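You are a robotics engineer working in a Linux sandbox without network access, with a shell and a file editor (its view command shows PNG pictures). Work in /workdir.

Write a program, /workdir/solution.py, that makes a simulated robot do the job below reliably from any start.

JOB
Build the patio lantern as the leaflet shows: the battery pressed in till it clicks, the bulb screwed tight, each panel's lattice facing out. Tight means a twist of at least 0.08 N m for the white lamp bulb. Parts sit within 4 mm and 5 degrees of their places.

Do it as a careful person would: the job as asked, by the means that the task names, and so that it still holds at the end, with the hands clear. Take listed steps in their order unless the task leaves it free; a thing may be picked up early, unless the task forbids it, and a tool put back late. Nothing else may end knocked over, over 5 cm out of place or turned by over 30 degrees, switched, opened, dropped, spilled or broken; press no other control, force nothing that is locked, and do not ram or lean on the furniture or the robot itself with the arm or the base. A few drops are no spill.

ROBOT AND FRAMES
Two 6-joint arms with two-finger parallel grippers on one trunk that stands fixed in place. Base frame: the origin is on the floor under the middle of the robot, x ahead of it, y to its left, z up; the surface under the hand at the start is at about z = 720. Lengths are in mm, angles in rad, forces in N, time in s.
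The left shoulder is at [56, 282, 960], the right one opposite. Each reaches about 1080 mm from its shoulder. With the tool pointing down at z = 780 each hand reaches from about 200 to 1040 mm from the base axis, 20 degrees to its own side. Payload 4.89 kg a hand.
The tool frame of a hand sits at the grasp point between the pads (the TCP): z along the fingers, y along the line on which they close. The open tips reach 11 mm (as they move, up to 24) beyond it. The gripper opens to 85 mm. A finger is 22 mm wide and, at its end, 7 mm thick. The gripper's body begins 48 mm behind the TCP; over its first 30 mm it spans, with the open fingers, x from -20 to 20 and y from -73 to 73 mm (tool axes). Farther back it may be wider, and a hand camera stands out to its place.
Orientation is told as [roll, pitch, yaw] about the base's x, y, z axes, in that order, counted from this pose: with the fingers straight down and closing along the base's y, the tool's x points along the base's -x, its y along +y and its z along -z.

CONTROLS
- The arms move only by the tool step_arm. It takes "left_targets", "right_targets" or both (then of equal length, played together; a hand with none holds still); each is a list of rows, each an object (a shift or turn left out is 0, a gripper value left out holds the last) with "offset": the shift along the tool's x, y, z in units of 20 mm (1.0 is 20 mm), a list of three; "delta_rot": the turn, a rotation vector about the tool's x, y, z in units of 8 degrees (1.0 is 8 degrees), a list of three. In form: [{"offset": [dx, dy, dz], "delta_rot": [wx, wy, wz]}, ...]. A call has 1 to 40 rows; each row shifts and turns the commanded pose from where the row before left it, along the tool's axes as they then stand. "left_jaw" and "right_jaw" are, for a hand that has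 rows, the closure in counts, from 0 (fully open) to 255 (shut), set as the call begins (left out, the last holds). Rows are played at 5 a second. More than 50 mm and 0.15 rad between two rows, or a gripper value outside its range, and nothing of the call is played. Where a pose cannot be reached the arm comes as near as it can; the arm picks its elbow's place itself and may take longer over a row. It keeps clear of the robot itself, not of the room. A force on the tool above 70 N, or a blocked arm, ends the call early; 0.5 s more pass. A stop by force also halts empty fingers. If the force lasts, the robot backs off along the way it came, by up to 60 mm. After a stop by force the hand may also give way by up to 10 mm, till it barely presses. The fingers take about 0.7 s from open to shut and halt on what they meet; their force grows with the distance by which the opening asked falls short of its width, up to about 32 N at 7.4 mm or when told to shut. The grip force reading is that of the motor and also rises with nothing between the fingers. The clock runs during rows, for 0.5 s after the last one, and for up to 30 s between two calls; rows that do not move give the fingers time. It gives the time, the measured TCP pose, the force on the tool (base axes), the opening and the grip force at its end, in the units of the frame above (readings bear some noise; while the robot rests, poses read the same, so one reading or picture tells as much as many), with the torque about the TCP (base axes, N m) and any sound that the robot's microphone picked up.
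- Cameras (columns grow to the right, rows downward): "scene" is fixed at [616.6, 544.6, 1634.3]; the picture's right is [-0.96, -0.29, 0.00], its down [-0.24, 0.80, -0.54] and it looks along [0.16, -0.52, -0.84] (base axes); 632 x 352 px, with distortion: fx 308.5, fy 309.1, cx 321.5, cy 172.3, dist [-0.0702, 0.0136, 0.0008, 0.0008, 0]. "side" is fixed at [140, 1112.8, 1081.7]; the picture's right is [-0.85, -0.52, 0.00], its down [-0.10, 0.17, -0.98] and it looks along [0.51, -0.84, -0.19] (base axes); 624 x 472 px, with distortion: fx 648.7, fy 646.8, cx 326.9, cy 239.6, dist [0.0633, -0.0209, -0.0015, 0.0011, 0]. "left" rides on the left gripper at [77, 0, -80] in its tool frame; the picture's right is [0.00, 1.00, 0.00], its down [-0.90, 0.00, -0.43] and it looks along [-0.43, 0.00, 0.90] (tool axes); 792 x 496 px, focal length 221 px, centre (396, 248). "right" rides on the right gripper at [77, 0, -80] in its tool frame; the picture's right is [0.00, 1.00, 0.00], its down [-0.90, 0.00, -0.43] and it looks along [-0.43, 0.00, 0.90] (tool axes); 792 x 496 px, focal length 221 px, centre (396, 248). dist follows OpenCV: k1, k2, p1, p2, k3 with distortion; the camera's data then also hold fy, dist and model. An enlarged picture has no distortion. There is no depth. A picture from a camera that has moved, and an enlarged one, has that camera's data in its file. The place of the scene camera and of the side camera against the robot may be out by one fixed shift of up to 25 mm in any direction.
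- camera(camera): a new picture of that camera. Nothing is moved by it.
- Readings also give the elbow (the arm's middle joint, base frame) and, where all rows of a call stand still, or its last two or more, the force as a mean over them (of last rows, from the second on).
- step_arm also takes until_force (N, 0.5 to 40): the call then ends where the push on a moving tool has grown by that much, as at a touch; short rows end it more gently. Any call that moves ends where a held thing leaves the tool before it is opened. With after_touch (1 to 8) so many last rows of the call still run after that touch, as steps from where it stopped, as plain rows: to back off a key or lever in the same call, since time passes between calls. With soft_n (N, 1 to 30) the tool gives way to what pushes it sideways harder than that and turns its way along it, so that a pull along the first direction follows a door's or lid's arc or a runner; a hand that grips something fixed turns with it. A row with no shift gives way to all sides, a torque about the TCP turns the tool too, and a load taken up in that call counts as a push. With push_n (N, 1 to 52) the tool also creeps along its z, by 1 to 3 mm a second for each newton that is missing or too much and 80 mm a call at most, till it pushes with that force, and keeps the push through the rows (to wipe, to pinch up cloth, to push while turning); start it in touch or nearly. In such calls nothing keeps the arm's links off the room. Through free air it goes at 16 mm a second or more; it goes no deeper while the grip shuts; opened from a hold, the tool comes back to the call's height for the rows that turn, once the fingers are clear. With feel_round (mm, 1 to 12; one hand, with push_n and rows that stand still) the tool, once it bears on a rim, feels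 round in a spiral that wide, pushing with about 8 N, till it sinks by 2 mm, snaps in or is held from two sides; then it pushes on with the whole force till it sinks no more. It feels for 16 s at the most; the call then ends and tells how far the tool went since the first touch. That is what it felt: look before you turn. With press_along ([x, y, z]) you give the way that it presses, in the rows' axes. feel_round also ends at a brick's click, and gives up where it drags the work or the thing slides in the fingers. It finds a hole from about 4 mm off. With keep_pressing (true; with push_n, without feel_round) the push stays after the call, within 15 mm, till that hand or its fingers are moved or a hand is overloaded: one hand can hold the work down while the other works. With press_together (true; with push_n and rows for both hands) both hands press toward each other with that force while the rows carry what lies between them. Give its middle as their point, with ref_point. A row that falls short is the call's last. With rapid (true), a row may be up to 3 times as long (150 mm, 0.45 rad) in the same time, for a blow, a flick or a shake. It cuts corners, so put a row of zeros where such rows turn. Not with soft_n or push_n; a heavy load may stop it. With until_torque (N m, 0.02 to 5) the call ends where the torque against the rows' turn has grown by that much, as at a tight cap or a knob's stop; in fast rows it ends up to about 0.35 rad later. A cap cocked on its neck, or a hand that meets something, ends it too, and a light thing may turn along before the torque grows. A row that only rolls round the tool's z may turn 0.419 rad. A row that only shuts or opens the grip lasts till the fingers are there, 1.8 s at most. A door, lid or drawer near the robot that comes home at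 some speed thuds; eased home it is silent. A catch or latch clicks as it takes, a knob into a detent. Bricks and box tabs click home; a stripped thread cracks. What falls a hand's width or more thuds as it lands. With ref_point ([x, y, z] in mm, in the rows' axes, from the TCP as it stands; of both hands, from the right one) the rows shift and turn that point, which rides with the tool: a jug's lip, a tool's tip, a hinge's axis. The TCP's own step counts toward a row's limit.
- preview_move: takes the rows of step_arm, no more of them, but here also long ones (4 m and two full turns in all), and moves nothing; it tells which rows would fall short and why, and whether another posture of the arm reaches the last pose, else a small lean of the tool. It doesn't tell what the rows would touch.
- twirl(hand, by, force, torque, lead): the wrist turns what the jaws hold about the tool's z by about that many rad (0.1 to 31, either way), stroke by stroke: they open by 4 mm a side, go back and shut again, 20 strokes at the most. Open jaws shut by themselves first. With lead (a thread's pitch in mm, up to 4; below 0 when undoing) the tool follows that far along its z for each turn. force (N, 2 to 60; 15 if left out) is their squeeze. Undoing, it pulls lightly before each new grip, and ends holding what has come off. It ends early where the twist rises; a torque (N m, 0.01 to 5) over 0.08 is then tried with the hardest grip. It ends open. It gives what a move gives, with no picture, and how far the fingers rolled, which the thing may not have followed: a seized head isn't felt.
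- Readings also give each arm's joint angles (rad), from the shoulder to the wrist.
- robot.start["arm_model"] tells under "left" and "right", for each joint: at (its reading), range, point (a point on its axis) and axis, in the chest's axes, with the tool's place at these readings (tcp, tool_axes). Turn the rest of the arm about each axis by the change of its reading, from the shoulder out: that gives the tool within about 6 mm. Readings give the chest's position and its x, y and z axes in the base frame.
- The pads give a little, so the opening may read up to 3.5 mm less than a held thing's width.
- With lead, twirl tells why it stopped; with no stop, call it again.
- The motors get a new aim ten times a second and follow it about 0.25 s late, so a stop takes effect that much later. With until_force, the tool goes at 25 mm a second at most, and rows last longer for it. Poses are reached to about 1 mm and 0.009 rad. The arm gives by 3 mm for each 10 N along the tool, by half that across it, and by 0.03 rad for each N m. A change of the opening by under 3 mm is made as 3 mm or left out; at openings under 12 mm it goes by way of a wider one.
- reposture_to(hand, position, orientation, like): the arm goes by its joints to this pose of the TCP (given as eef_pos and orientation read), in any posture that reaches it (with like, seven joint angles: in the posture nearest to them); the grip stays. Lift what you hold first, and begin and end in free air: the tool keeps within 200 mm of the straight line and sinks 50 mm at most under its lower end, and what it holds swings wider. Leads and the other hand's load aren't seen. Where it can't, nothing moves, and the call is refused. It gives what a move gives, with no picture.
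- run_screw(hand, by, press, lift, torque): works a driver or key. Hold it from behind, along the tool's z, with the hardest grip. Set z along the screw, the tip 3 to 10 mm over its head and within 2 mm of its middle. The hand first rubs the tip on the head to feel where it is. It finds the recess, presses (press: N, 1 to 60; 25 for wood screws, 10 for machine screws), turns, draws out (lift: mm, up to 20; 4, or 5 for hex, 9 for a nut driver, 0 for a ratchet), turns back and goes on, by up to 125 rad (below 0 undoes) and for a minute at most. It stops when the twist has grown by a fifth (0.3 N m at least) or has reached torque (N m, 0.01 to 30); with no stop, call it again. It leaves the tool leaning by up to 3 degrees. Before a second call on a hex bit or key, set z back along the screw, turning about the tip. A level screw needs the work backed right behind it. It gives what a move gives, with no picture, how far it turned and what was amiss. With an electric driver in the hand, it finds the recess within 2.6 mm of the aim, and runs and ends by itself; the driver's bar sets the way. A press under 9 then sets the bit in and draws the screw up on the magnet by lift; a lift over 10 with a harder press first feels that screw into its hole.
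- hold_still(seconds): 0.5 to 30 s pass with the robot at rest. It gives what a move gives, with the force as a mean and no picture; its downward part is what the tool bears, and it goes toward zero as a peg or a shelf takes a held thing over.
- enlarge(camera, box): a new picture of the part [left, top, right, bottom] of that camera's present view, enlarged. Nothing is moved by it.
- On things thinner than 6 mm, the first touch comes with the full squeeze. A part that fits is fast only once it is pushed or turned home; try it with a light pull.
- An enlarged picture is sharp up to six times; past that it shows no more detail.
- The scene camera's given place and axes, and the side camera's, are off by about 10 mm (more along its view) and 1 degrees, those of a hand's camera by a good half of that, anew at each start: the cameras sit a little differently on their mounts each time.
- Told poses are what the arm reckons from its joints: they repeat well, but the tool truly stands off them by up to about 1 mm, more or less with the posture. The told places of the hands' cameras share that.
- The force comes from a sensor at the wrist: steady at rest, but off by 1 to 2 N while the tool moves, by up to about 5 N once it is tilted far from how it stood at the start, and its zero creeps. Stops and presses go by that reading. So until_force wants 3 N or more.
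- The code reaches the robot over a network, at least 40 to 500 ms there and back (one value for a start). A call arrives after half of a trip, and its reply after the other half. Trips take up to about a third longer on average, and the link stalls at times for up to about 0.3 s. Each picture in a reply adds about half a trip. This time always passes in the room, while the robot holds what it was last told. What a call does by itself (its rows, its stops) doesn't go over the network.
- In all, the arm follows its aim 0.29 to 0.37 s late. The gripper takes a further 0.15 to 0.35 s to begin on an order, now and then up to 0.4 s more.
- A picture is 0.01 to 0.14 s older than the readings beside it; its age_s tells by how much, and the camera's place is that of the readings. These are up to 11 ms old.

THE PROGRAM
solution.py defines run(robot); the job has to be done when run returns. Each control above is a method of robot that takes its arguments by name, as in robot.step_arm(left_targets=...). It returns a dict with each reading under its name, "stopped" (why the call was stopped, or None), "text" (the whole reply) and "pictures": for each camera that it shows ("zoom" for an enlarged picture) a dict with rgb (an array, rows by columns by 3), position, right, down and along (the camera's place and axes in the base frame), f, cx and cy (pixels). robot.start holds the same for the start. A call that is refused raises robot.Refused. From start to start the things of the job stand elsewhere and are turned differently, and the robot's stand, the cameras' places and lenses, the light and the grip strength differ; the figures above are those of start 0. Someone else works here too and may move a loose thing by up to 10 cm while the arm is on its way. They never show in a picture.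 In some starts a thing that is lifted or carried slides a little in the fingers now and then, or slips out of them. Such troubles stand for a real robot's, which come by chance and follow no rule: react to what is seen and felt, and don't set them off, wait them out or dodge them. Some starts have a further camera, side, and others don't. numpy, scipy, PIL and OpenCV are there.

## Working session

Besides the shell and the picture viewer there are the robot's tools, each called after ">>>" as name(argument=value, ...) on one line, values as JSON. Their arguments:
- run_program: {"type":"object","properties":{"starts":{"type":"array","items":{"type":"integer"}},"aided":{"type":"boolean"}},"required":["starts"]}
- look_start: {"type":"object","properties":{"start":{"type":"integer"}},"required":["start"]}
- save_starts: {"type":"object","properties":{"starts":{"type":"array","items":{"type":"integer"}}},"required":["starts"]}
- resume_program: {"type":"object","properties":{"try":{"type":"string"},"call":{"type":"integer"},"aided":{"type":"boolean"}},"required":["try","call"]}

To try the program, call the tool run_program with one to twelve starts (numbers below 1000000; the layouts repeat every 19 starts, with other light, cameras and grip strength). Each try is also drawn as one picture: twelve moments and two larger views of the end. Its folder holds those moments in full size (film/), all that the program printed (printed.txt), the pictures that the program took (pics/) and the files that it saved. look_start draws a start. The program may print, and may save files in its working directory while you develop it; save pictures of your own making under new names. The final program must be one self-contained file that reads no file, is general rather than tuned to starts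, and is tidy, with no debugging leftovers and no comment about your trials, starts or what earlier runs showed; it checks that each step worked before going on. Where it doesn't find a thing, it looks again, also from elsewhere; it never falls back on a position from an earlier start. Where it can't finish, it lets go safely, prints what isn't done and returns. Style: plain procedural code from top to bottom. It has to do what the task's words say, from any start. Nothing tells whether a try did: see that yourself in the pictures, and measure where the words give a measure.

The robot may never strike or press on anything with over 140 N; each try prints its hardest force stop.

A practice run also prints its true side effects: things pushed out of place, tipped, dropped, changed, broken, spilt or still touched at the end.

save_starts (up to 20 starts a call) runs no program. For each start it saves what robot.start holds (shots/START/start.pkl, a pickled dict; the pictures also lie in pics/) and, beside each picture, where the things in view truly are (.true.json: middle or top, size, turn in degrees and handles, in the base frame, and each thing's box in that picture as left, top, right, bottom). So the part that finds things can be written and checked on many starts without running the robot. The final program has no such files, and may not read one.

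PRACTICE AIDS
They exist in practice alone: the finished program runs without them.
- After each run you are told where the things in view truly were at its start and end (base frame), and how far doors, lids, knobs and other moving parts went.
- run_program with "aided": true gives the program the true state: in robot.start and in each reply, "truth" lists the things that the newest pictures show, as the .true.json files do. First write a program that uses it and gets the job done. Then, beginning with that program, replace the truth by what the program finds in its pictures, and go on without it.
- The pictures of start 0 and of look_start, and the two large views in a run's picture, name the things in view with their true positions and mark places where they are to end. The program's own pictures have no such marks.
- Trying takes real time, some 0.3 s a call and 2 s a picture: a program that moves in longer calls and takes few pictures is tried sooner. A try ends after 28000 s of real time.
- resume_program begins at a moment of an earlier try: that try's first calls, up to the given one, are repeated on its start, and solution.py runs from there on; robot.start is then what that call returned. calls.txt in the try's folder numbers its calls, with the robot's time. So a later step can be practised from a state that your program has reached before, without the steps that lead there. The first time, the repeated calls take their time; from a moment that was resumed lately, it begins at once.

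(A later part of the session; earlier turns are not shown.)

>>> run_program(starts=[86,87,88,89,90,91,92,93,94,95,96,97])

```text
start 86: the program ran to its end; ended at 1417 s after 599 calls; force stops 0; side effects: none; picture: runs/028_start86/film.png
truly, at the start (base frame, mm): lantern base middle [844.0, -37.0, 743.0], turned 56.0 degrees; grooved post middle [859.0, -238.0, 808.0], turned -67.0 degrees; grooved post middle [883.0, -295.0, 808.0], turned -67.0 degrees; grooved post middle [908.0, -352.0, 808.0], turned -67.0 degrees; grooved post middle [932.0, -409.0, 808.0], turned -67.0 degrees; lattice panel middle [832.0, 313.0, 797.0], turned -6.0 degrees; lattice panel middle [826.0, 254.0, 797.0], turned -6.0 degrees; lattice panel middle [820.0, 194.0, 797.0], turned -6.0 degrees; lattice panel middle [814.0, 134.0, 797.0], turned -6.0 degrees; lantern roof middle [695.0, -288.0, 748.0], turned -84.0 degrees; green battery pack middle [629.0, 82.0, 731.0], turned 124.0 degrees; white lamp bulb middle [630.0, -27.0, 738.0], turned -99.0 degrees; post holder middle [896.0, -323.0, 737.0], turned 23.0 degrees; panel holder middle [823.0, 228.0, 734.0], turned -6.0 degrees
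truly, at the end (base frame, mm): lantern base middle [695.0, -37.0, 743.0], turned 40.0 degrees; grooved post middle [613.0, -30.0, 812.0], turned -50.0 degrees; grooved post middle [687.0, -118.0, 812.0], turned -49.0 degrees; grooved post middle [702.0, 45.0, 812.0], turned -49.0 degrees; grooved post middle [776.0, -43.0, 812.0], turned -50.0 degrees; lattice panel middle [739.0, 1.0, 819.0], turned 130.0 degrees; lattice panel middle [732.0, -81.0, 819.0], turned 40.0 degrees; lattice panel middle [657.0, 8.0, 819.0], turned -140.0 degrees; lattice panel middle [650.0, -74.0, 819.0], turned -50.0 degrees; lantern roof middle [694.0, -37.0, 907.0], turned -50.0 degrees; green battery pack middle [715.0, -61.0, 752.0], turned -140.0 degrees; white lamp bulb middle [687.0, -28.0, 793.0], turned -55.0 degrees
Setback: the battery is not where it was.
Setback: the battery slipped out of the fingers.
Setback: the battery slipped out of the fingers.
Setback: the panel slipped out of the fingers.
The lantern is built.

start 87: the program ran to its end; ended at 959 s after 459 calls; force stops 0; side effects: none; picture: runs/028_start87/film.png
truly, at the start (base frame, mm): lantern base middle [745.0, 39.0, 743.0], turned 169.0 degrees; grooved post middle [719.0, -167.0, 808.0], turned -73.0 degrees; grooved post middle [738.0, -226.0, 808.0], turned -73.0 degrees; grooved post middle [756.0, -285.0, 808.0], turned -73.0 degrees; grooved post middle [775.0, -344.0, 808.0], turned -73.0 degrees; lattice panel middle [729.0, 375.0, 797.0], turned -14.0 degrees; lattice panel middle [714.0, 317.0, 797.0], turned -14.0 degrees; lattice panel middle [700.0, 259.0, 797.0], turned -14.0 degrees; lattice panel middle [686.0, 201.0, 797.0], turned -14.0 degrees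; lantern roof middle [569.0, -266.0, 748.0], turned 87.0 degrees; green battery pack middle [548.0, 427.0, 731.0], turned 4.0 degrees; white lamp bulb middle [456.0, 314.0, 738.0], turned 44.0 degrees; post holder middle [747.0, -255.0, 737.0], turned 17.0 degrees; panel holder middle [708.0, 292.0, 734.0], turned -14.0 degrees
truly, at the end (base frame, mm): lantern base middle [702.0, 25.0, 743.0], turned 167.0 degrees; grooved post middle [632.0, -18.0, 812.0], turned -103.0 degrees; grooved post middle [658.0, 95.0, 812.0], turned -13.0 degrees; grooved post middle [745.0, -45.0, 812.0], turned -13.0 degrees; grooved post middle [772.0, 69.0, 812.0], turned -13.0 degrees; lattice panel middle [758.0, 12.0, 819.0], turned 77.0 degrees; lattice panel middle [716.0, 82.0, 819.0], turned 166.0 degrees; lattice panel middle [689.0, -32.0, 819.0], turned -14.0 degrees; lattice panel middle [646.0, 39.0, 819.0], turned -103.0 degrees; lantern roof middle [702.0, 25.0, 907.0], turned 77.0 degrees; green battery pack middle [709.0, 56.0, 752.0], turned -14.0 degrees; white lamp bulb middle [699.0, 14.0, 793.0], turned 50.0 degrees
The lantern is built.

start 88: the program ran to its end; ended at 879 s after 418 calls; force stops 0; side effects: none; picture: runs/028_start88/film.png
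truly, at the start (base frame, mm): lantern base middle [750.0, -47.0, 743.0], turned -83.0 degrees; grooved post middle [829.0, -249.0, 808.0], turned -112.0 degrees; grooved post middle [805.0, -307.0, 808.0], turned -112.0 degrees; grooved post middle [782.0, -364.0, 808.0], turned -112.0 degrees; grooved post middle [759.0, -422.0, 808.0], turned -112.0 degrees; lattice panel middle [761.0, 295.0, 797.0], turned 11.0 degrees; lattice panel middle [772.0, 236.0, 797.0], turned 11.0 degrees; lattice panel middle [783.0, 177.0, 797.0], turned 11.0 degrees; lattice panel middle [794.0, 118.0, 797.0], turned 11.0 degrees; lantern roof middle [602.0, -253.0, 748.0], turned 99.0 degrees; green battery pack middle [609.0, 115.0, 731.0], turned -67.0 degrees; white lamp bulb middle [565.0, 285.0, 738.0], turned -143.0 degrees; post holder middle [794.0, -335.0, 737.0], turned -22.0 degrees; panel holder middle [777.0, 211.0, 734.0], turned 11.0 degrees
truly, at the end (base frame, mm): lantern base middle [750.0, -47.0, 743.0], turned -83.0 degrees; grooved post middle [685.0, 4.0, 812.0], turned -83.0 degrees; grooved post middle [699.0, -112.0, 812.0], turned -83.0 degrees; grooved post middle [800.0, 17.0, 812.0], turned -82.0 degrees; grooved post middle [814.0, -98.0, 812.0], turned -83.0 degrees; lattice panel middle [808.0, -41.0, 819.0], turned 97.0 degrees; lattice panel middle [756.0, -106.0, 819.0], turned 7.0 degrees; lattice panel middle [742.0, 10.0, 819.0], turned -173.0 degrees; lattice panel middle [692.0, -53.0, 819.0], turned -83.0 degrees; lantern roof middle [750.0, -48.0, 907.0], turned 97.0 degrees; green battery pack middle [718.0, -51.0, 752.0], turned 96.0 degrees; white lamp bulb middle [762.0, -46.0, 793.0], turned 132.0 degrees
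The lantern is built.

start 89: the program ran to its end; ended at 1177 s after 484 calls; force stops 0; side effects: none; picture: runs/028_start89/film.png
truly, at the start (base frame, mm): lantern base middle [829.0, -26.0, 743.0], turned -118.0 degrees; grooved post middle [975.0, -198.0, 808.0], turned -117.0 degrees; grooved post middle [947.0, -254.0, 808.0], turned -117.0 degrees; grooved post middle [918.0, -309.0, 808.0], turned -117.0 degrees; grooved post middle [890.0, -364.0, 808.0], turned -117.0 degrees; lattice panel middle [890.0, 353.0, 797.0], turned -12.0 degrees; lattice panel middle [877.0, 295.0, 797.0], turned -12.0 degrees; lattice panel middle [865.0, 236.0, 797.0], turned -12.0 degrees; lattice panel middle [852.0, 177.0, 797.0], turned -12.0 degrees; lantern roof middle [726.0, -271.0, 748.0], turned -97.0 degrees; green battery pack middle [669.0, 293.0, 731.0], turned 101.0 degrees; white lamp bulb middle [643.0, 117.0, 738.0], turned -135.0 degrees; post holder middle [933.0, -281.0, 737.0], turned -27.0 degrees
truly, at the end (base frame, mm): lantern base middle [734.0, 12.0, 743.0], turned -128.0 degrees; grooved post middle [653.0, 1.0, 812.0], turned -38.0 degrees; grooved post middle [724.0, 93.0, 812.0], turned -129.0 degrees; grooved post middle [744.0, -69.0, 812.0], turned -127.0 degrees; grooved post middle [815.0, 21.0, 812.0], turned -128.0 degrees; lattice panel middle [780.0, -24.0, 819.0], turned 52.0 degrees; lattice panel middle [770.0, 57.0, 819.0], turned 142.0 degrees; lattice panel middle [698.0, -34.0, 820.0], turned -38.0 degrees; lattice panel middle [689.0, 48.0, 819.0], turned -128.0 degrees; lantern roof middle [735.0, 12.0, 907.0], turned -38.0 degrees; green battery pack middle [709.0, 31.0, 752.0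], turned -128.0 degrees; white lamp bulb middle [744.0, 4.0, 793.0], turned 152.0 degrees
Setback: the bulb is not where it was.
The lantern is built.

start 90: the program ran to its end; ended at 933 s after 469 calls; force stops 0; side effects: none; picture: runs/028_start90/film.png
truly, at the start (base frame, mm): lantern base middle [696.0, 22.0, 743.0], turned -13.0 degrees; grooved post middle [800.0, -166.0, 808.0], turned -110.0 degrees; grooved post middle [778.0, -224.0, 808.0], turned -110.0 degrees; grooved post middle [757.0, -282.0, 808.0], turned -110.0 degrees; grooved post middle [735.0, -340.0, 808.0], turned -110.0 degrees; lattice panel middle [768.0, 385.0, 797.0], turned -20.0 degrees; lattice panel middle [748.0, 329.0, 797.0], turned -20.0 degrees; lattice panel middle [728.0, 272.0, 797.0], turned -20.0 degrees; lattice panel middle [708.0, 216.0, 797.0], turned -20.0 degrees; lantern roof middle [559.0, -254.0, 748.0], turned 125.0 degrees; green battery pack middle [540.0, 300.0, 731.0], turned 87.0 degrees; white lamp bulb middle [529.0, 416.0, 738.0], turned -81.0 degrees; panel holder middle [739.0, 304.0, 734.0], turned -20.0 degrees; post holder middle [767.0, -253.0, 737.0], turned -20.0 degrees; leaflet middle [979.0, 13.0, 853.0], turned -89.0 degrees
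truly, at the end (base frame, mm): lantern base middle [695.0, 22.0, 743.0], turned -13.0 degrees; grooved post middle [626.0, -21.0, 812.0], turned -104.0 degrees; grooved post middle [652.0, 92.0, 812.0], turned -103.0 degrees; grooved post middle [739.0, -48.0, 812.0], turned -102.0 degrees; grooved post middle [765.0, 65.0, 812.0], turned -103.0 degrees; lattice panel middle [752.0, 9.0, 819.0], turned 77.0 degrees; lattice panel middle [709.0, 78.0, 819.0], turned 166.0 degrees; lattice panel middle [682.0, -34.0, 819.0], turned -13.0 degrees; lattice panel middle [639.0, 36.0, 819.0], turned -103.0 degrees; lantern roof middle [695.0, 22.0, 907.0], turned 167.0 degrees; green battery pack middle [688.0, -9.0, 752.0], turned -13.0 degrees; white lamp bulb middle [698.0, 34.0, 793.0], turned 178.0 degrees
The lantern is built.

start 91: the program ran to its end; ended at 355 s after 136 calls; force stops 0; side effects: none; picture: runs/028_start91/film.png
truly, at the start (base frame, mm): lantern base middle [772.0, -74.0, 743.0], turned -172.0 degrees; grooved post middle [850.0, -278.0, 808.0], turned -88.0 degrees; grooved post middle [853.0, -339.0, 808.0], turned -88.0 degrees; grooved post middle [855.0, -401.0, 808.0], turned -88.0 degrees; grooved post middle [858.0, -463.0, 808.0], turned -88.0 degrees; lattice panel middle [893.0, 249.0, 797.0], turned -30.0 degrees; lattice panel middle [863.0, 197.0, 797.0], turned -30.0 degrees; lattice panel middle [833.0, 145.0, 797.0], turned -30.0 degrees; lattice panel middle [804.0, 93.0, 797.0], turned -30.0 degrees; lantern roof middle [632.0, -320.0, 748.0], turned 177.0 degrees; green battery pack middle [576.0, 217.0, 731.0], turned 93.0 degrees; white lamp bulb middle [637.0, -106.0, 738.0], turned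 -10.0 degrees; post holder middle [854.0, -370.0, 737.0], turned 2.0 degrees; panel holder middle [850.0, 175.0, 734.0], turned -30.0 degrees
truly, at the end (base frame, mm): lantern base middle [700.0, -73.0, 743.0], turned -177.0 degrees; grooved post middle [850.0, -278.0, 808.0], turned -88.0 degrees; grooved post middle [853.0, -339.0, 808.0], turned -88.0 degrees; grooved post middle [855.0, -401.0, 808.0], turned -88.0 degrees; grooved post middle [858.0, -463.0, 808.0], turned -88.0 degrees; lattice panel middle [893.0, 249.0, 797.0], turned -30.0 degrees; lattice panel middle [863.0, 197.0, 797.0], turned -30.0 degrees; lattice panel middle [833.0, 145.0, 797.0], turned -30.0 degrees; lattice panel middle [804.0, 93.0, 797.0], turned -30.0 degrees; lantern roof middle [632.0, -320.0, 748.0], turned 177.0 degrees; green battery pack middle [670.0, 269.0, 738.0], turned 150.0 degrees; white lamp bulb middle [670.0, -541.0, 757.0], turned -120.0 degrees; panel holder middle [850.0, 175.0, 734.0], turned -30.0 degrees
Setback: the battery is not where it was.
Setback: the left hand was stopped on its way.
Setback: the left hand was stopped on its way.
Setback: the left hand was stopped on its way.
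Setback: the left hand was stopped on its way.
Setback: the left hand was stopped on its way.
Setback: the left hand was stopped on its way.
Setback: the left hand was stopped on its way.
Setback: the left hand was stopped on its way.
Setback: the left hand was stopped on its way.
Setback: the left hand was stopped on its way.
Setback: the left hand was stopped on its way.
Setback: the left hand was stopped on its way.
Setback: the left hand was stopped on its way.
Not fitted: battery, bulb, post, post, post, post, panel, panel, panel, panel, roof.

start 92: the program ran to its end; ended at 957 s after 476 calls; force stops 0; side effects: none; picture: runs/028_start92/film.png
truly, at the start (base frame, mm): lantern base middle [804.0, -84.0, 743.0], turned -87.0 degrees; grooved post middle [971.0, -249.0, 808.0], turned -109.0 degrees; grooved post middle [950.0, -308.0, 808.0], turned -109.0 degrees; grooved post middle [930.0, -366.0, 808.0], turned -109.0 degrees; grooved post middle [910.0, -425.0, 808.0], turned -109.0 degrees; lattice panel middle [823.0, 275.0, 797.0], turned 19.0 degrees; lattice panel middle [843.0, 219.0, 797.0], turned 19.0 degrees; lattice panel middle [863.0, 162.0, 797.0], turned 19.0 degrees; lattice panel middle [883.0, 105.0, 797.0], turned 19.0 degrees; lantern roof middle [739.0, -356.0, 748.0], turned 93.0 degrees; green battery pack middle [701.0, 144.0, 731.0], turned 107.0 degrees; white lamp bulb middle [602.0, 16.0, 738.0], turned 154.0 degrees; panel holder middle [851.0, 194.0, 734.0], turned 19.0 degrees
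truly, at the end (base frame, mm): lantern base middle [691.0, -37.0, 743.0], turned -88.0 degrees; grooved post middle [631.0, 19.0, 812.0], turned -88.0 degrees; grooved post middle [635.0, -96.0, 812.0], turned -178.0 degrees; grooved post middle [747.0, 23.0, 812.0], turned -88.0 degrees; grooved post middle [750.0, -93.0, 812.0], turned -88.0 degrees; lattice panel middle [748.0, -36.0, 819.0], turned 92.0 degrees; lattice panel middle [693.0, -95.0, 819.0], turned 2.0 degrees; lattice panel middle [689.0, 21.0, 819.0], turned -178.0 degrees; lattice panel middle [633.0, -39.0, 819.0], turned -88.0 degrees; lantern roof middle [691.0, -38.0, 907.0], turned 92.0 degrees; green battery pack middle [659.0, -38.0, 752.0], turned -89.0 degrees; white lamp bulb middle [703.0, -37.0, 793.0], turned 97.0 degrees
The lantern is built.

start 93: the program ran to its end; ended at 987 s after 490 calls; force stops 0; side effects: none; picture: runs/028_start93/film.png
truly, at the start (base frame, mm): lantern base middle [845.0, -20.0, 743.0], turned -6.0 degrees; grooved post middle [891.0, -185.0, 808.0], turned -70.0 degrees; grooved post middle [913.0, -243.0, 808.0], turned -70.0 degrees; grooved post middle [934.0, -301.0, 808.0], turned -70.0 degrees; grooved post middle [956.0, -360.0, 808.0], turned -70.0 degrees; lattice panel middle [878.0, 394.0, 797.0], turned -15.0 degrees; lattice panel middle [863.0, 336.0, 797.0], turned -15.0 degrees; lattice panel middle [847.0, 278.0, 797.0], turned -15.0 degrees; lattice panel middle [831.0, 221.0, 797.0], turned -15.0 degrees; lantern roof middle [704.0, -333.0, 748.0], turned 24.0 degrees; green battery pack middle [623.0, 161.0, 731.0], turned 1.0 degrees; white lamp bulb middle [631.0, 57.0, 738.0], turned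 129.0 degrees; post holder middle [923.0, -272.0, 737.0], turned 20.0 degrees
truly, at the end (base frame, mm): lantern base middle [757.0, 24.0, 743.0], turned -4.0 degrees; grooved post middle [695.0, -29.0, 812.0], turned -95.0 degrees; grooved post middle [704.0, 87.0, 812.0], turned -4.0 degrees; grooved post middle [810.0, -39.0, 812.0], turned -4.0 degrees; grooved post middle [819.0, 77.0, 812.0], turned -94.0 degrees; lattice panel middle [815.0, 19.0, 819.0], turned 86.0 degrees; lattice panel middle [762.0, 82.0, 819.0], turned 175.0 degrees; lattice panel middle [752.0, -34.0, 819.0], turned -4.0 degrees; lattice panel middle [699.0, 29.0, 819.0], turned -94.0 degrees; lantern roof middle [757.0, 24.0, 907.0], turned -5.0 degrees; green battery pack middle [755.0, -8.0, 752.0], turned -5.0 degrees; white lamp bulb middle [758.0, 36.0, 793.0], turned 119.0 degrees
Setback: the battery slipped out of the fingers.
Setback: the roof slipped out of the fingers.
The lantern is built.

start 94: the program ran to its end; ended at 1019 s after 450 calls; force stops 0; side effects: none; picture: runs/028_start94/film.png
truly, at the start (base frame, mm): lantern base middle [790.0, 2.0, 743.0], turned -155.0 degrees; grooved post middle [852.0, -229.0, 808.0], turned -64.0 degrees; grooved post middle [879.0, -284.0, 808.0], turned -64.0 degrees; grooved post middle [906.0, -340.0, 808.0], turned -64.0 degrees; grooved post middle [933.0, -396.0, 808.0], turned -64.0 degrees; lattice panel middle [834.0, 370.0, 797.0], turned 11.0 degrees; lattice panel middle [846.0, 311.0, 797.0], turned 11.0 degrees; lattice panel middle [857.0, 252.0, 797.0], turned 11.0 degrees; lattice panel middle [868.0, 193.0, 797.0], turned 11.0 degrees; lantern roof middle [683.0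, -308.0, 748.0], turned -109.0 degrees; green battery pack middle [621.0, 231.0, 731.0], turned 156.0 degrees; white lamp bulb middle [622.0, 18.0, 738.0], turned -150.0 degrees; panel holder middle [851.0, 286.0, 734.0], turned 11.0 degrees
truly, at the end (base frame, mm): lantern base middle [763.0, 1.0, 743.0], turned -154.0 degrees; grooved post middle [685.0, 27.0, 812.0], turned -63.0 degrees; grooved post middle [736.0, -77.0, 812.0], turned -65.0 degrees; grooved post middle [790.0, 78.0, 812.0], turned 27.0 degrees; grooved post middle [841.0, -26.0, 812.0], turned -64.0 degrees; lattice panel middle [815.0, 27.0, 819.0], turned 116.0 degrees; lattice panel middle [788.0, -52.0, 820.0], turned 26.0 degrees; lattice panel middle [737.0, 53.0, 819.0], turned -154.0 degrees; lattice panel middle [711.0, -24.0, 819.0], turned -64.0 degrees; lantern roof middle [763.0, 0.0, 907.0], turned -64.0 degrees; green battery pack middle [749.0, 30.0, 752.0], turned -154.0 degrees; white lamp bulb middle [768.0, -10.0, 793.0], turned 148.0 degrees
Setback: the battery is not where it was.
The lantern is built.

start 95: the program ran to its end; ended at 874 s after 438 calls; force stops 0; side effects: none; picture: runs/028_start95/film.png
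truly, at the start (base frame, mm): lantern base middle [859.0, 39.0, 743.0], turned -154.0 degrees; grooved post middle [924.0, -146.0, 808.0], turned -98.0 degrees; grooved post middle [915.0, -208.0, 808.0], turned -98.0 degrees; grooved post middle [906.0, -269.0, 808.0], turned -98.0 degrees; grooved post middle [897.0, -330.0, 808.0], turned -98.0 degrees; lattice panel middle [929.0, 429.0, 797.0], turned -21.0 degrees; lattice panel middle [908.0, 373.0, 797.0], turned -21.0 degrees; lattice panel middle [886.0, 316.0, 797.0], turned -21.0 degrees; lattice panel middle [865.0, 260.0, 797.0], turned -21.0 degrees; lantern roof middle [689.0, -293.0, 748.0], turned 5.0 degrees; green battery pack middle [652.0, 397.0, 731.0], turned 61.0 degrees; white lamp bulb middle [627.0, 47.0, 738.0], turned -59.0 degrees; post holder middle [910.0, -238.0, 737.0], turned -8.0 degrees
truly, at the end (base frame, mm): lantern base middle [772.0, 71.0, 743.0], turned -158.0 degrees; grooved post middle [697.0, 103.0, 812.0], turned -68.0 degrees; grooved post middle [740.0, -4.0, 812.0], turned -68.0 degrees; grooved post middle [805.0, 147.0, 812.0], turned -158.0 degrees; grooved post middle [848.0, 39.0, 812.0], turned -158.0 degrees; lattice panel middle [826.0, 92.0, 819.0], turned 112.0 degrees; lattice panel middle [794.0, 18.0, 819.0], turned 21.0 degrees; lattice panel middle [751.0, 125.0, 819.0], turned -159.0 degrees; lattice panel middle [718.0, 50.0, 820.0], turned -68.0 degrees; lantern roof middle [773.0, 70.0, 907.0], turned 22.0 degrees; green battery pack middle [760.0, 101.0, 752.0], turned 22.0 degrees; white lamp bulb middle [777.0, 60.0, 793.0], turned -43.0 degrees
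The lantern is built.

start 96: the program ran to its end; ended at 1097 s after 445 calls; force stops 0; side effects: none; picture: runs/028_start96/film.png
truly, at the start (base frame, mm): lantern base middle [711.0, 26.0, 743.0], turned 26.0 degrees; grooved post middle [888.0, -105.0, 808.0], turned -85.0 degrees; grooved post middle [894.0, -166.0, 808.0], turned -85.0 degrees; grooved post middle [899.0, -228.0, 808.0], turned -85.0 degrees; grooved post middle [905.0, -290.0, 808.0], turned -85.0 degrees; lattice panel middle [912.0, 309.0, 797.0], turned 0.0 degrees; lattice panel middle [912.0, 249.0, 797.0], turned 0.0 degrees; lattice panel middle [911.0, 189.0, 797.0], turned 0.0 degrees; lattice panel middle [911.0, 129.0, 797.0], turned 0.0 degrees; lantern roof middle [707.0, -349.0, 748.0], turned 106.0 degrees; green battery pack middle [661.0, 282.0, 731.0], turned -152.0 degrees; white lamp bulb middle [767.0, 482.0, 738.0], turned 110.0 degrees; panel holder middle [911.0, 223.0, 734.0], turned 0.0 degrees
truly, at the end (base frame, mm): lantern base middle [711.0, 25.0, 743.0], turned 25.0 degrees; grooved post middle [634.0, 54.0, 812.0], turned -64.0 degrees; grooved post middle [683.0, -52.0, 812.0], turned -157.0 degrees; grooved post middle [739.0, 102.0, 812.0], turned -65.0 degrees; grooved post middle [788.0, -3.0, 812.0], turned -64.0 degrees; lattice panel middle [763.0, 50.0, 819.0], turned 115.0 degrees; lattice panel middle [735.0, -28.0, 819.0], turned 25.0 degrees; lattice panel middle [686.0, 78.0, 820.0], turned -155.0 degrees; lattice panel middle [659.0, 1.0, 819.0], turned -65.0 degrees; lantern roof middle [710.0, 24.0, 907.0], turned 115.0 degrees; green battery pack middle [724.0, -4.0, 752.0], turned -156.0 degrees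; white lamp bulb middle [706.0, 36.0, 793.0], turned 139.0 degrees
The lantern is built.

start 97: the program ran to its end; ended at 1032 s after 503 calls; force stops 0; side effects: none; picture: runs/028_start97/film.png
truly, at the start (base frame, mm): lantern base middle [770.0, 17.0, 743.0], turned -91.0 degrees; grooved post middle [926.0, -168.0, 808.0], turned -83.0 degrees; grooved post middle [934.0, -230.0, 808.0], turned -83.0 degrees; grooved post middle [942.0, -291.0, 808.0], turned -83.0 degrees; grooved post middle [950.0, -353.0, 808.0], turned -83.0 degrees; lattice panel middle [908.0, 364.0, 797.0], turned -21.0 degrees; lattice panel middle [886.0, 308.0, 797.0], turned -21.0 degrees; lattice panel middle [864.0, 252.0, 797.0], turned -21.0 degrees; lattice panel middle [842.0, 196.0, 797.0], turned -21.0 degrees; lantern roof middle [742.0, -308.0, 748.0], turned -60.0 degrees; green battery pack middle [626.0, -42.0, 731.0], turned -123.0 degrees; white lamp bulb middle [928.0, 35.0, 738.0], turned -106.0 degrees; panel holder middle [877.0, 284.0, 734.0], turned -21.0 degrees
truly, at the end (base frame, mm): lantern base middle [743.0, 18.0, 743.0], turned -90.0 degrees; grooved post middle [684.0, 76.0, 812.0], turned -90.0 degrees; grooved post middle [685.0, -40.0, 812.0], turned -90.0 degrees; grooved post middle [800.0, 76.0, 812.0], turned -90.0 degrees; grooved post middle [801.0, -40.0, 812.0], turned 1.0 degrees; lattice panel middle [800.0, 18.0, 819.0], turned 90.0 degrees; lattice panel middle [743.0, -41.0, 819.0], turned 0.0 degrees; lattice panel middle [742.0, 76.0, 819.0], turned -180.0 degrees; lattice panel middle [684.0, 18.0, 819.0], turned -90.0 degrees; lantern roof middle [742.0, 17.0, 907.0], turned 0.0 degrees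; green battery pack middle [711.0, 17.0, 752.0], turned -90.0 degrees; white lamp bulb middle [755.0, 18.0, 793.0], turned -101.0 degrees
Setback: the battery slipped out of the fingers.
Setback: the roof slipped out of the fingers.
The lantern is built.
```

```bash
cd /workdir; ls; ls runs/028_start91; cat runs/028_start91/printed.txt | head -50; cut -c1-220 runs/028_start91/calls.txt | head -150
```

```text
build.sh
dev
pics
runs
shots
solution.py
src
start0
tmp
calls.txt
film
film.png
pics
printed.txt
solution.py
Setback: the battery is not where it was.
Setback: the left hand was stopped on its way.
Setback: the left hand was stopped on its way.
Setback: the left hand was stopped on its way.
Setback: the left hand was stopped on its way.
Setback: the left hand was stopped on its way.
Setback: the left hand was stopped on its way.
Setback: the left hand was stopped on its way.
Setback: the left hand was stopped on its way.
Setback: the left hand was stopped on its way.
Setback: the left hand was stopped on its way.
Setback: the left hand was stopped on its way.
Setback: the left hand was stopped on its way.
Setback: the left hand was stopped on its way.
Not fitted: battery, bulb, post, post, post, post, panel, panel, panel, panel, roof.
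1 2.3 s step_arm
2 4.6 s step_arm
3 4.8 s camera
4 5.0 s camera
5 6.3 s step_arm
6 7.4 s step_arm
7 7.6 s enlarge
8 9.0 s enlarge
9 12.7 s step_arm
10 15.5 s step_arm
11 15.6 s enlarge
12 21.2 s step_arm
13 21.3 s enlarge
14 26.8 s step_arm
15 27.0 s enlarge
16 36.2 s step_arm
17 36.3 s enlarge
18 41.9 s step_arm
19 42.2 s enlarge
20 46.2 s step_arm
21 46.3 s enlarge
22 55.5 s step_arm
23 56.9 s step_arm
24 60.4 s step_arm
25 60.5 s enlarge
26 62.2 s enlarge
27 66.0 s step_arm
28 67.1 s step_arm
29 69.3 s step_arm
30 69.4 s enlarge
31 75.0 s step_arm
32 75.2 s enlarge
33 80.8 s step_arm
34 81.0 s enlarge
35 90.2 s step_arm
36 90.4 s enlarge
37 96.1 s step_arm
38 96.2 s enlarge
39 100.3 s step_arm
40 100.4 s enlarge
41 104.5 s step_arm
42 113.2 s step_arm
43 113.4 s camera
44 113.6 s camera
45 114.8 s step_arm
46 116.0 s step_arm
47 116.1 s enlarge
48 116.3 s enlarge
49 118.0 s enlarge
50 139.6 s enlarge
51 155.8 s enlarge
52 157.6 s enlarge
53 159.3 s enlarge
54 160.8 s enlarge
55 166.4 s step_arm
56 174.2 s step_arm
57 181.5 s step_arm
58 182.7 s step_arm
59 182.8 s enlarge
60 184.1 s step_arm
61 186.4 s step_arm
62 188.1 s step_arm
63 190.0 s step_arm
64 191.2 s step_arm
65 197.7 s step_arm
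66 201.7 s step_arm
67 201.9 s enlarge
68 202.1 s enlarge
69 204.2 s step_arm
70 205.3 s step_arm
71 207.5 s step_arm
72 209.1 s step_arm
73 210.8 s step_arm
74 210.9 s enlarge
75 212.9 s step_arm
76 221.6 s step_arm
77 225.9 s step_arm
78 232.3 s step_arm
79 232.5 s enlarge
80 233.8 s step_arm
81 235.5 s step_arm
82 237.9 s step_arm
83 239.2 s step_arm
84 241.3 s step_arm
85 243.7 s step_arm
86 246.0 s step_arm
87 247.8 s step_arm
88 247.9 s enlarge
89 249.8 s step_arm
90 255.7 s step_arm
91 263.1 s step_arm
92 263.2 s enlarge
93 265.2 s step_arm
94 272.7 s step_arm
95 273.9 s step_arm
96 274.0 s enlarge
97 277.8 s step_arm
98 277.9 s enlarge
99 283.1 s step_arm
100 283.3 s enlarge
101 289.3 s step_arm
102 289.5 s enlarge
103 293.7 s enlarge
104 300.3 s step_arm
105 301.4 s step_arm
106 309.2 s step_arm
107 316.6 s step_arm
108 316.7 s enlarge
109 318.0 s step_arm
110 320.3 s step_arm
111 322.4 s step_arm
112 324.4 s step_arm
113 325.5 s step_arm
114 326.6 s step_arm
115 333.7 s step_arm
116 336.3 s step_arm
117 336.4 s enlarge
118 336.7 s enlarge
119 338.8 s step_arm
120 341.2 s step_arm
121 342.7 s step_arm
122 344.5 s step_arm
123 344.6 s enlarge
124 345.8 s step_arm
125 346.5 s step_arm
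126 347.3 s step_arm
127 348.1 s step_arm
128 348.9 s step_arm
129 349.7 s step_arm
130 350.5 s step_arm
131 351.3 s step_arm
132 352.1 s step_arm
133 352.9 s step_arm
134 353.7 s step_arm
135 354.5 s step_arm
136 355.3 s step_arm
```

```bash
cd /workdir; cat src/p2_motion.py
```

```text
# ---------------------------------------------------------------- moving

STILL = {'offset': [0, 0, 0]}
LOW_LANES, HIGH_LANES = (62, 100, 140), (204, 240, 275, 325, 385)  # how far above the table a load may cross it
HOVER = 34
PARKING = {hand: pointing((470, 540 * side, TABLE + 360), -45 * side, 20) for hand, side in SIDE.items()}


def tool_pose(cell, hand):
    return frame(cell.reading[hand + '_eef_pos'], *np.degrees(cell.reading[hand + '_orientation'])) @ frame(y=180)


def opening_of(cell, hand):
    return cell.reading[hand + '_opening']


def held_by(cell, hand):
    return next((thing for thing in cell.things if thing.on == hand), None)


def overhang(thing):
    """How far beyond the TCP a held thing has its middle."""
    return placed(inv(thing.grip), centre_of(thing.kind)[None])[0, 2]


def take_reading(cell, reply):
    cell.reading = reply
    cell.clicked |= 'snap' in reply['text'].partition('heard')[2]
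    for hand in SIDE:
        thing = held_by(cell, hand)
        if thing:
            relocate(cell, thing, tool_pose(cell, hand) @ inv(thing.grip))
    return reply


def rebase(cell, hand):
    """Counts further moves from where the hand is measured to be."""
    cell.aim[hand] = tool_pose(cell, hand)


def play(cell, hand, rows, opening=None, **options):
    """Plays rows of any number, and tells whether they all ran."""
    if opening is not None:
        options[hand + '_jaw'], cell.shut[hand] = int(round(255 * (1 - opening / 85))), opening == 0
    for first in range(0, len(rows), 40):
        reply = take_reading(cell, cell.robot.step_arm(**{hand + '_targets': rows[first:first + 40]}, **options))
        cut_short = bool(reply['stopped']) or 'out of reach' in reply['text']
        if cut_short or 'push_n' in options:
            rebase(cell, hand)
        thing = held_by(cell, hand)
        if thing and opening_of(cell, hand) < thing.width - 2.5:
            thing.on = 'lost'
            relocate(cell, thing, raised(thing.pose, TABLE - placed(thing.pose, outline(thing.kind))[:, 2].min()))
            raise Setback(f'the {thing.kind} slipped out of the fingers')
        if cut_short:
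            return False
    return True


def follow(cell, hand, path, opening=None, rest=0, **options):
    """Moves along poses that begin at the hand's present aim, and tells whether nothing stopped it."""
    steps = inv(path[:-1]) @ path[1:]
    turns = Rotation.from_matrix(steps[:, :3, :3]).as_rotvec() / np.radians(8)
    rows = [{'offset': (step[:3, 3] / 20).tolist(), 'delta_rot': turn.tolist()} for step, turn in zip(steps, turns)]
    cell.aim[hand] = path[-1]
    return play(cell, hand, rows + [STILL] * rest, opening, **options)


def set_jaws(cell, hand, opening):
    play(cell, hand, [STILL] * 2, opening)


def glide(cell, hand, goal, step=25.0, **options):
    return follow(cell, hand, line(cell.aim[hand], goal, step), **options)


def steer(cell, hand, thing, pose, step, **options):
    """Moves a held thing in a straight line to a pose, and tells whether nothing stopped it."""
    return glide(cell, hand, pose @ inv(thing.pose) @ cell.aim[hand], step, **options)


def settle(cell, hand):
    """Makes up for what the hand, in free air, stands off its aim."""
    goal = cell.aim[hand]
    for _ in range(2):
        distance, angle = apart(tool_pose(cell, hand), goal)
        if distance > 1.5 or angle > 0.5:
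            rebase(cell, hand)
            glide(cell, hand, goal, 10, rest=1)


def go(cell, hand, goal, step=25.0):
    """Moves in a straight line through free air."""
    if not glide(cell, hand, goal, step, rest=1):
        raise Setback(f'the {hand} hand was stopped on its way')
    settle(cell, hand)


def ascent(hand, tool, height):
    """The way up to a height, drawn in toward the shoulder where the arm's reach asks for it."""
    inward = SHOULDER * (1, SIDE[hand], 1) - tool[:3, 3]
    inward[2] = 0
    pulls = np.arange(0, 200, 4.0)[:, None] * inward / norm(inward)
    path = [tool]
    for rise in np.arange(12, height - tool[2, 3] + 12, 12.0):
        choices = shifted(np.tile(raised(tool, rise), (len(pulls), 1, 1)), pulls)
        path.append(choices[np.argmax(reachable(hand, choices, -0.01))])


def route(cell, hand, start, goal, opening, load=None, ignore=(), other_arm=True):
    """A clear way up, across and down again as three stacks of poses, or None. A small load is kept low."""
    hanging = np.vstack([(0, 0, 24)] + ([load] if load is not None else []))
    lowest = max(pose[2, 3] - placed(pose, hanging)[:, 2].min() for pose in (start, goal))
    ends = room(cell, hand, np.array([start, goal]), opening, ignore, load, other_arm)
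    lanes = LOW_LANES + HIGH_LANES if load is not None and np.ptp(load, axis=0).max() < 100 else HIGH_LANES
    for lane in lanes if reachable(hand, goal[None], -0.03)[0] else ():
        height = max(TABLE + lane + lowest, min(start[2, 3], goal[2, 3]) + lane - HIGH_LANES[0])
        up, down = ascent(hand, start, height), ascent(hand, goal, height)[::-1]
        first, last = joints_for(hand, np.array([up[-1], down[0]]))
        if np.isnan(first + last).any():
            continue
        count = int(max(abs(last - first).max() / 0.04, apart(up[-1], down[0])[0] / 12)) + 2
        across = tools_for(hand, np.linspace(first, last, count))
        if lane in LOW_LANES:
            across[:, :3, 3] = np.linspace(up[-1, :3, 3], down[0, :3, 3], count)
        needed = (min(12, ends[0] - 2), min(15, ends.min() + 5), min(12, ends[1] - 2))
        legs = (up, across, down)
        if all(room(cell, hand, leg, opening, ignore, load, other_arm).min() >= gap for leg, gap in zip(legs, needed)):
            return legs
    return None


def load_of(kind, grip):
    """A held thing's outline in the tool's frame."""
    return placed(inv(grip), outline(kind))


def thinned(path):
    """As few of a path's poses as the length of a row allows."""
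    kept = [path[0]]
    for pose, following in zip(path[1:], path[2:]):
        distance, angle = apart(kept[-1], following)
        if distance > 38 or angle > 7:
            kept.append(pose)
    return np.vstack([path[:1]] + [line(a, b, 45)[1:] for a, b in zip(kept, kept[1:] + [path[-1]])])


def travel(cell, hand, goal, opening=None):
    """Takes the hand over everything on the table to a pose in free air."""
    thing, other = held_by(cell, hand), OTHER[hand]
    load = load_of(thing.kind, thing.grip) if thing else None
    width = max(opening_of(cell, hand), opening or 0)
    if hand == cell.watcher:
        cell.watcher = None
    legs = route(cell, hand, cell.aim[hand], goal, width, load)
    crowded = other == cell.watcher and not between_arms(hand, goal[None], cell.aim[other])[0] > 70
    if (legs is None or crowded) and goal is not PARKING[hand]:
        park(cell, other)
        legs = route(cell, hand, cell.aim[hand], goal, width, load)
    if legs is None:
        raise Setback(f'there is no clear way for the {hand} hand')
    for leg, options in zip(legs, ({}, {'opening': opening, 'rest': 1}, {'rest': 2, 'until_force': 15})):
        if len(leg) > 1 and not follow(cell, hand, thinned(leg), **options):
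            raise Setback(f'the {hand} hand was stopped on its way')
    settle(cell, hand)


def park(cell, hand):
    if apart(cell.aim[hand], PARKING[hand])[0] > 20:
        travel(cell, hand, PARKING[hand])


def take_hand(cell, hand):
    """Makes this the working hand and gets the other out of its way."""
    cell.hand = hand
    if cell.watcher != OTHER[hand]:
        park(cell, OTHER[hand])


def post_watcher(cell, host, depth):
    """Has the idle hand look at a thing across its corner, clear of the working arm on its way down so far."""
    hand, working = OTHER[cell.hand], cell.aim[cell.hand]
    bearings, distances = grid(np.arange(40, 166, 5.0) * SIDE[hand], (340, 410, 500, 620)).T
    tools = np.array([frame(host.pose[:3, 3], z=bearing) @ pointing((distance, 0, 410), 180, 35 + distance / 20)
                      for bearing, distance in zip(bearings, distances)])
    subject = np.vstack([placed(thing.pose, outline(thing.kind)) for thing in (host, held_by(cell, cell.hand) or host)])
    solids = [(thing.pose, SOLIDS[thing.kind]) for thing in besides(cell, host) if thing.on is not host]
    hidden = np.array([np.mean(free_run(solids, subject, eye) < 1) for eye in (tools @ MOUNT)[:, :3, 3]])
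    costs = abs((bearings - heading(host.pose)) % 90 - 45) + 0.1 * distances + 100 * hidden
    costs += 0.15 * np.minimum(norm(tools[:, :3, 3] - cell.aim[hand][:3, 3], axis=1), 80)
    costs += 0.5 * np.maximum(200 - tools[:, 1, 3] * SIDE[hand], 0) + np.maximum(70 - abs(bearings), 0)
    fine = reachable(hand, tools, 0.15) & (room(cell, hand, tools, 85) > 50)
    fine &= between_arms(hand, tools, raised(working, -depth)) > 80
    for i in np.argsort(costs):
        if fine[i] and route(cell, hand, cell.aim[hand], tools[i], 85):
            if apart(cell.aim[hand], tools[i])[0] > 20:
                travel(cell, hand, tools[i])
            cell.watcher = hand
            return
```

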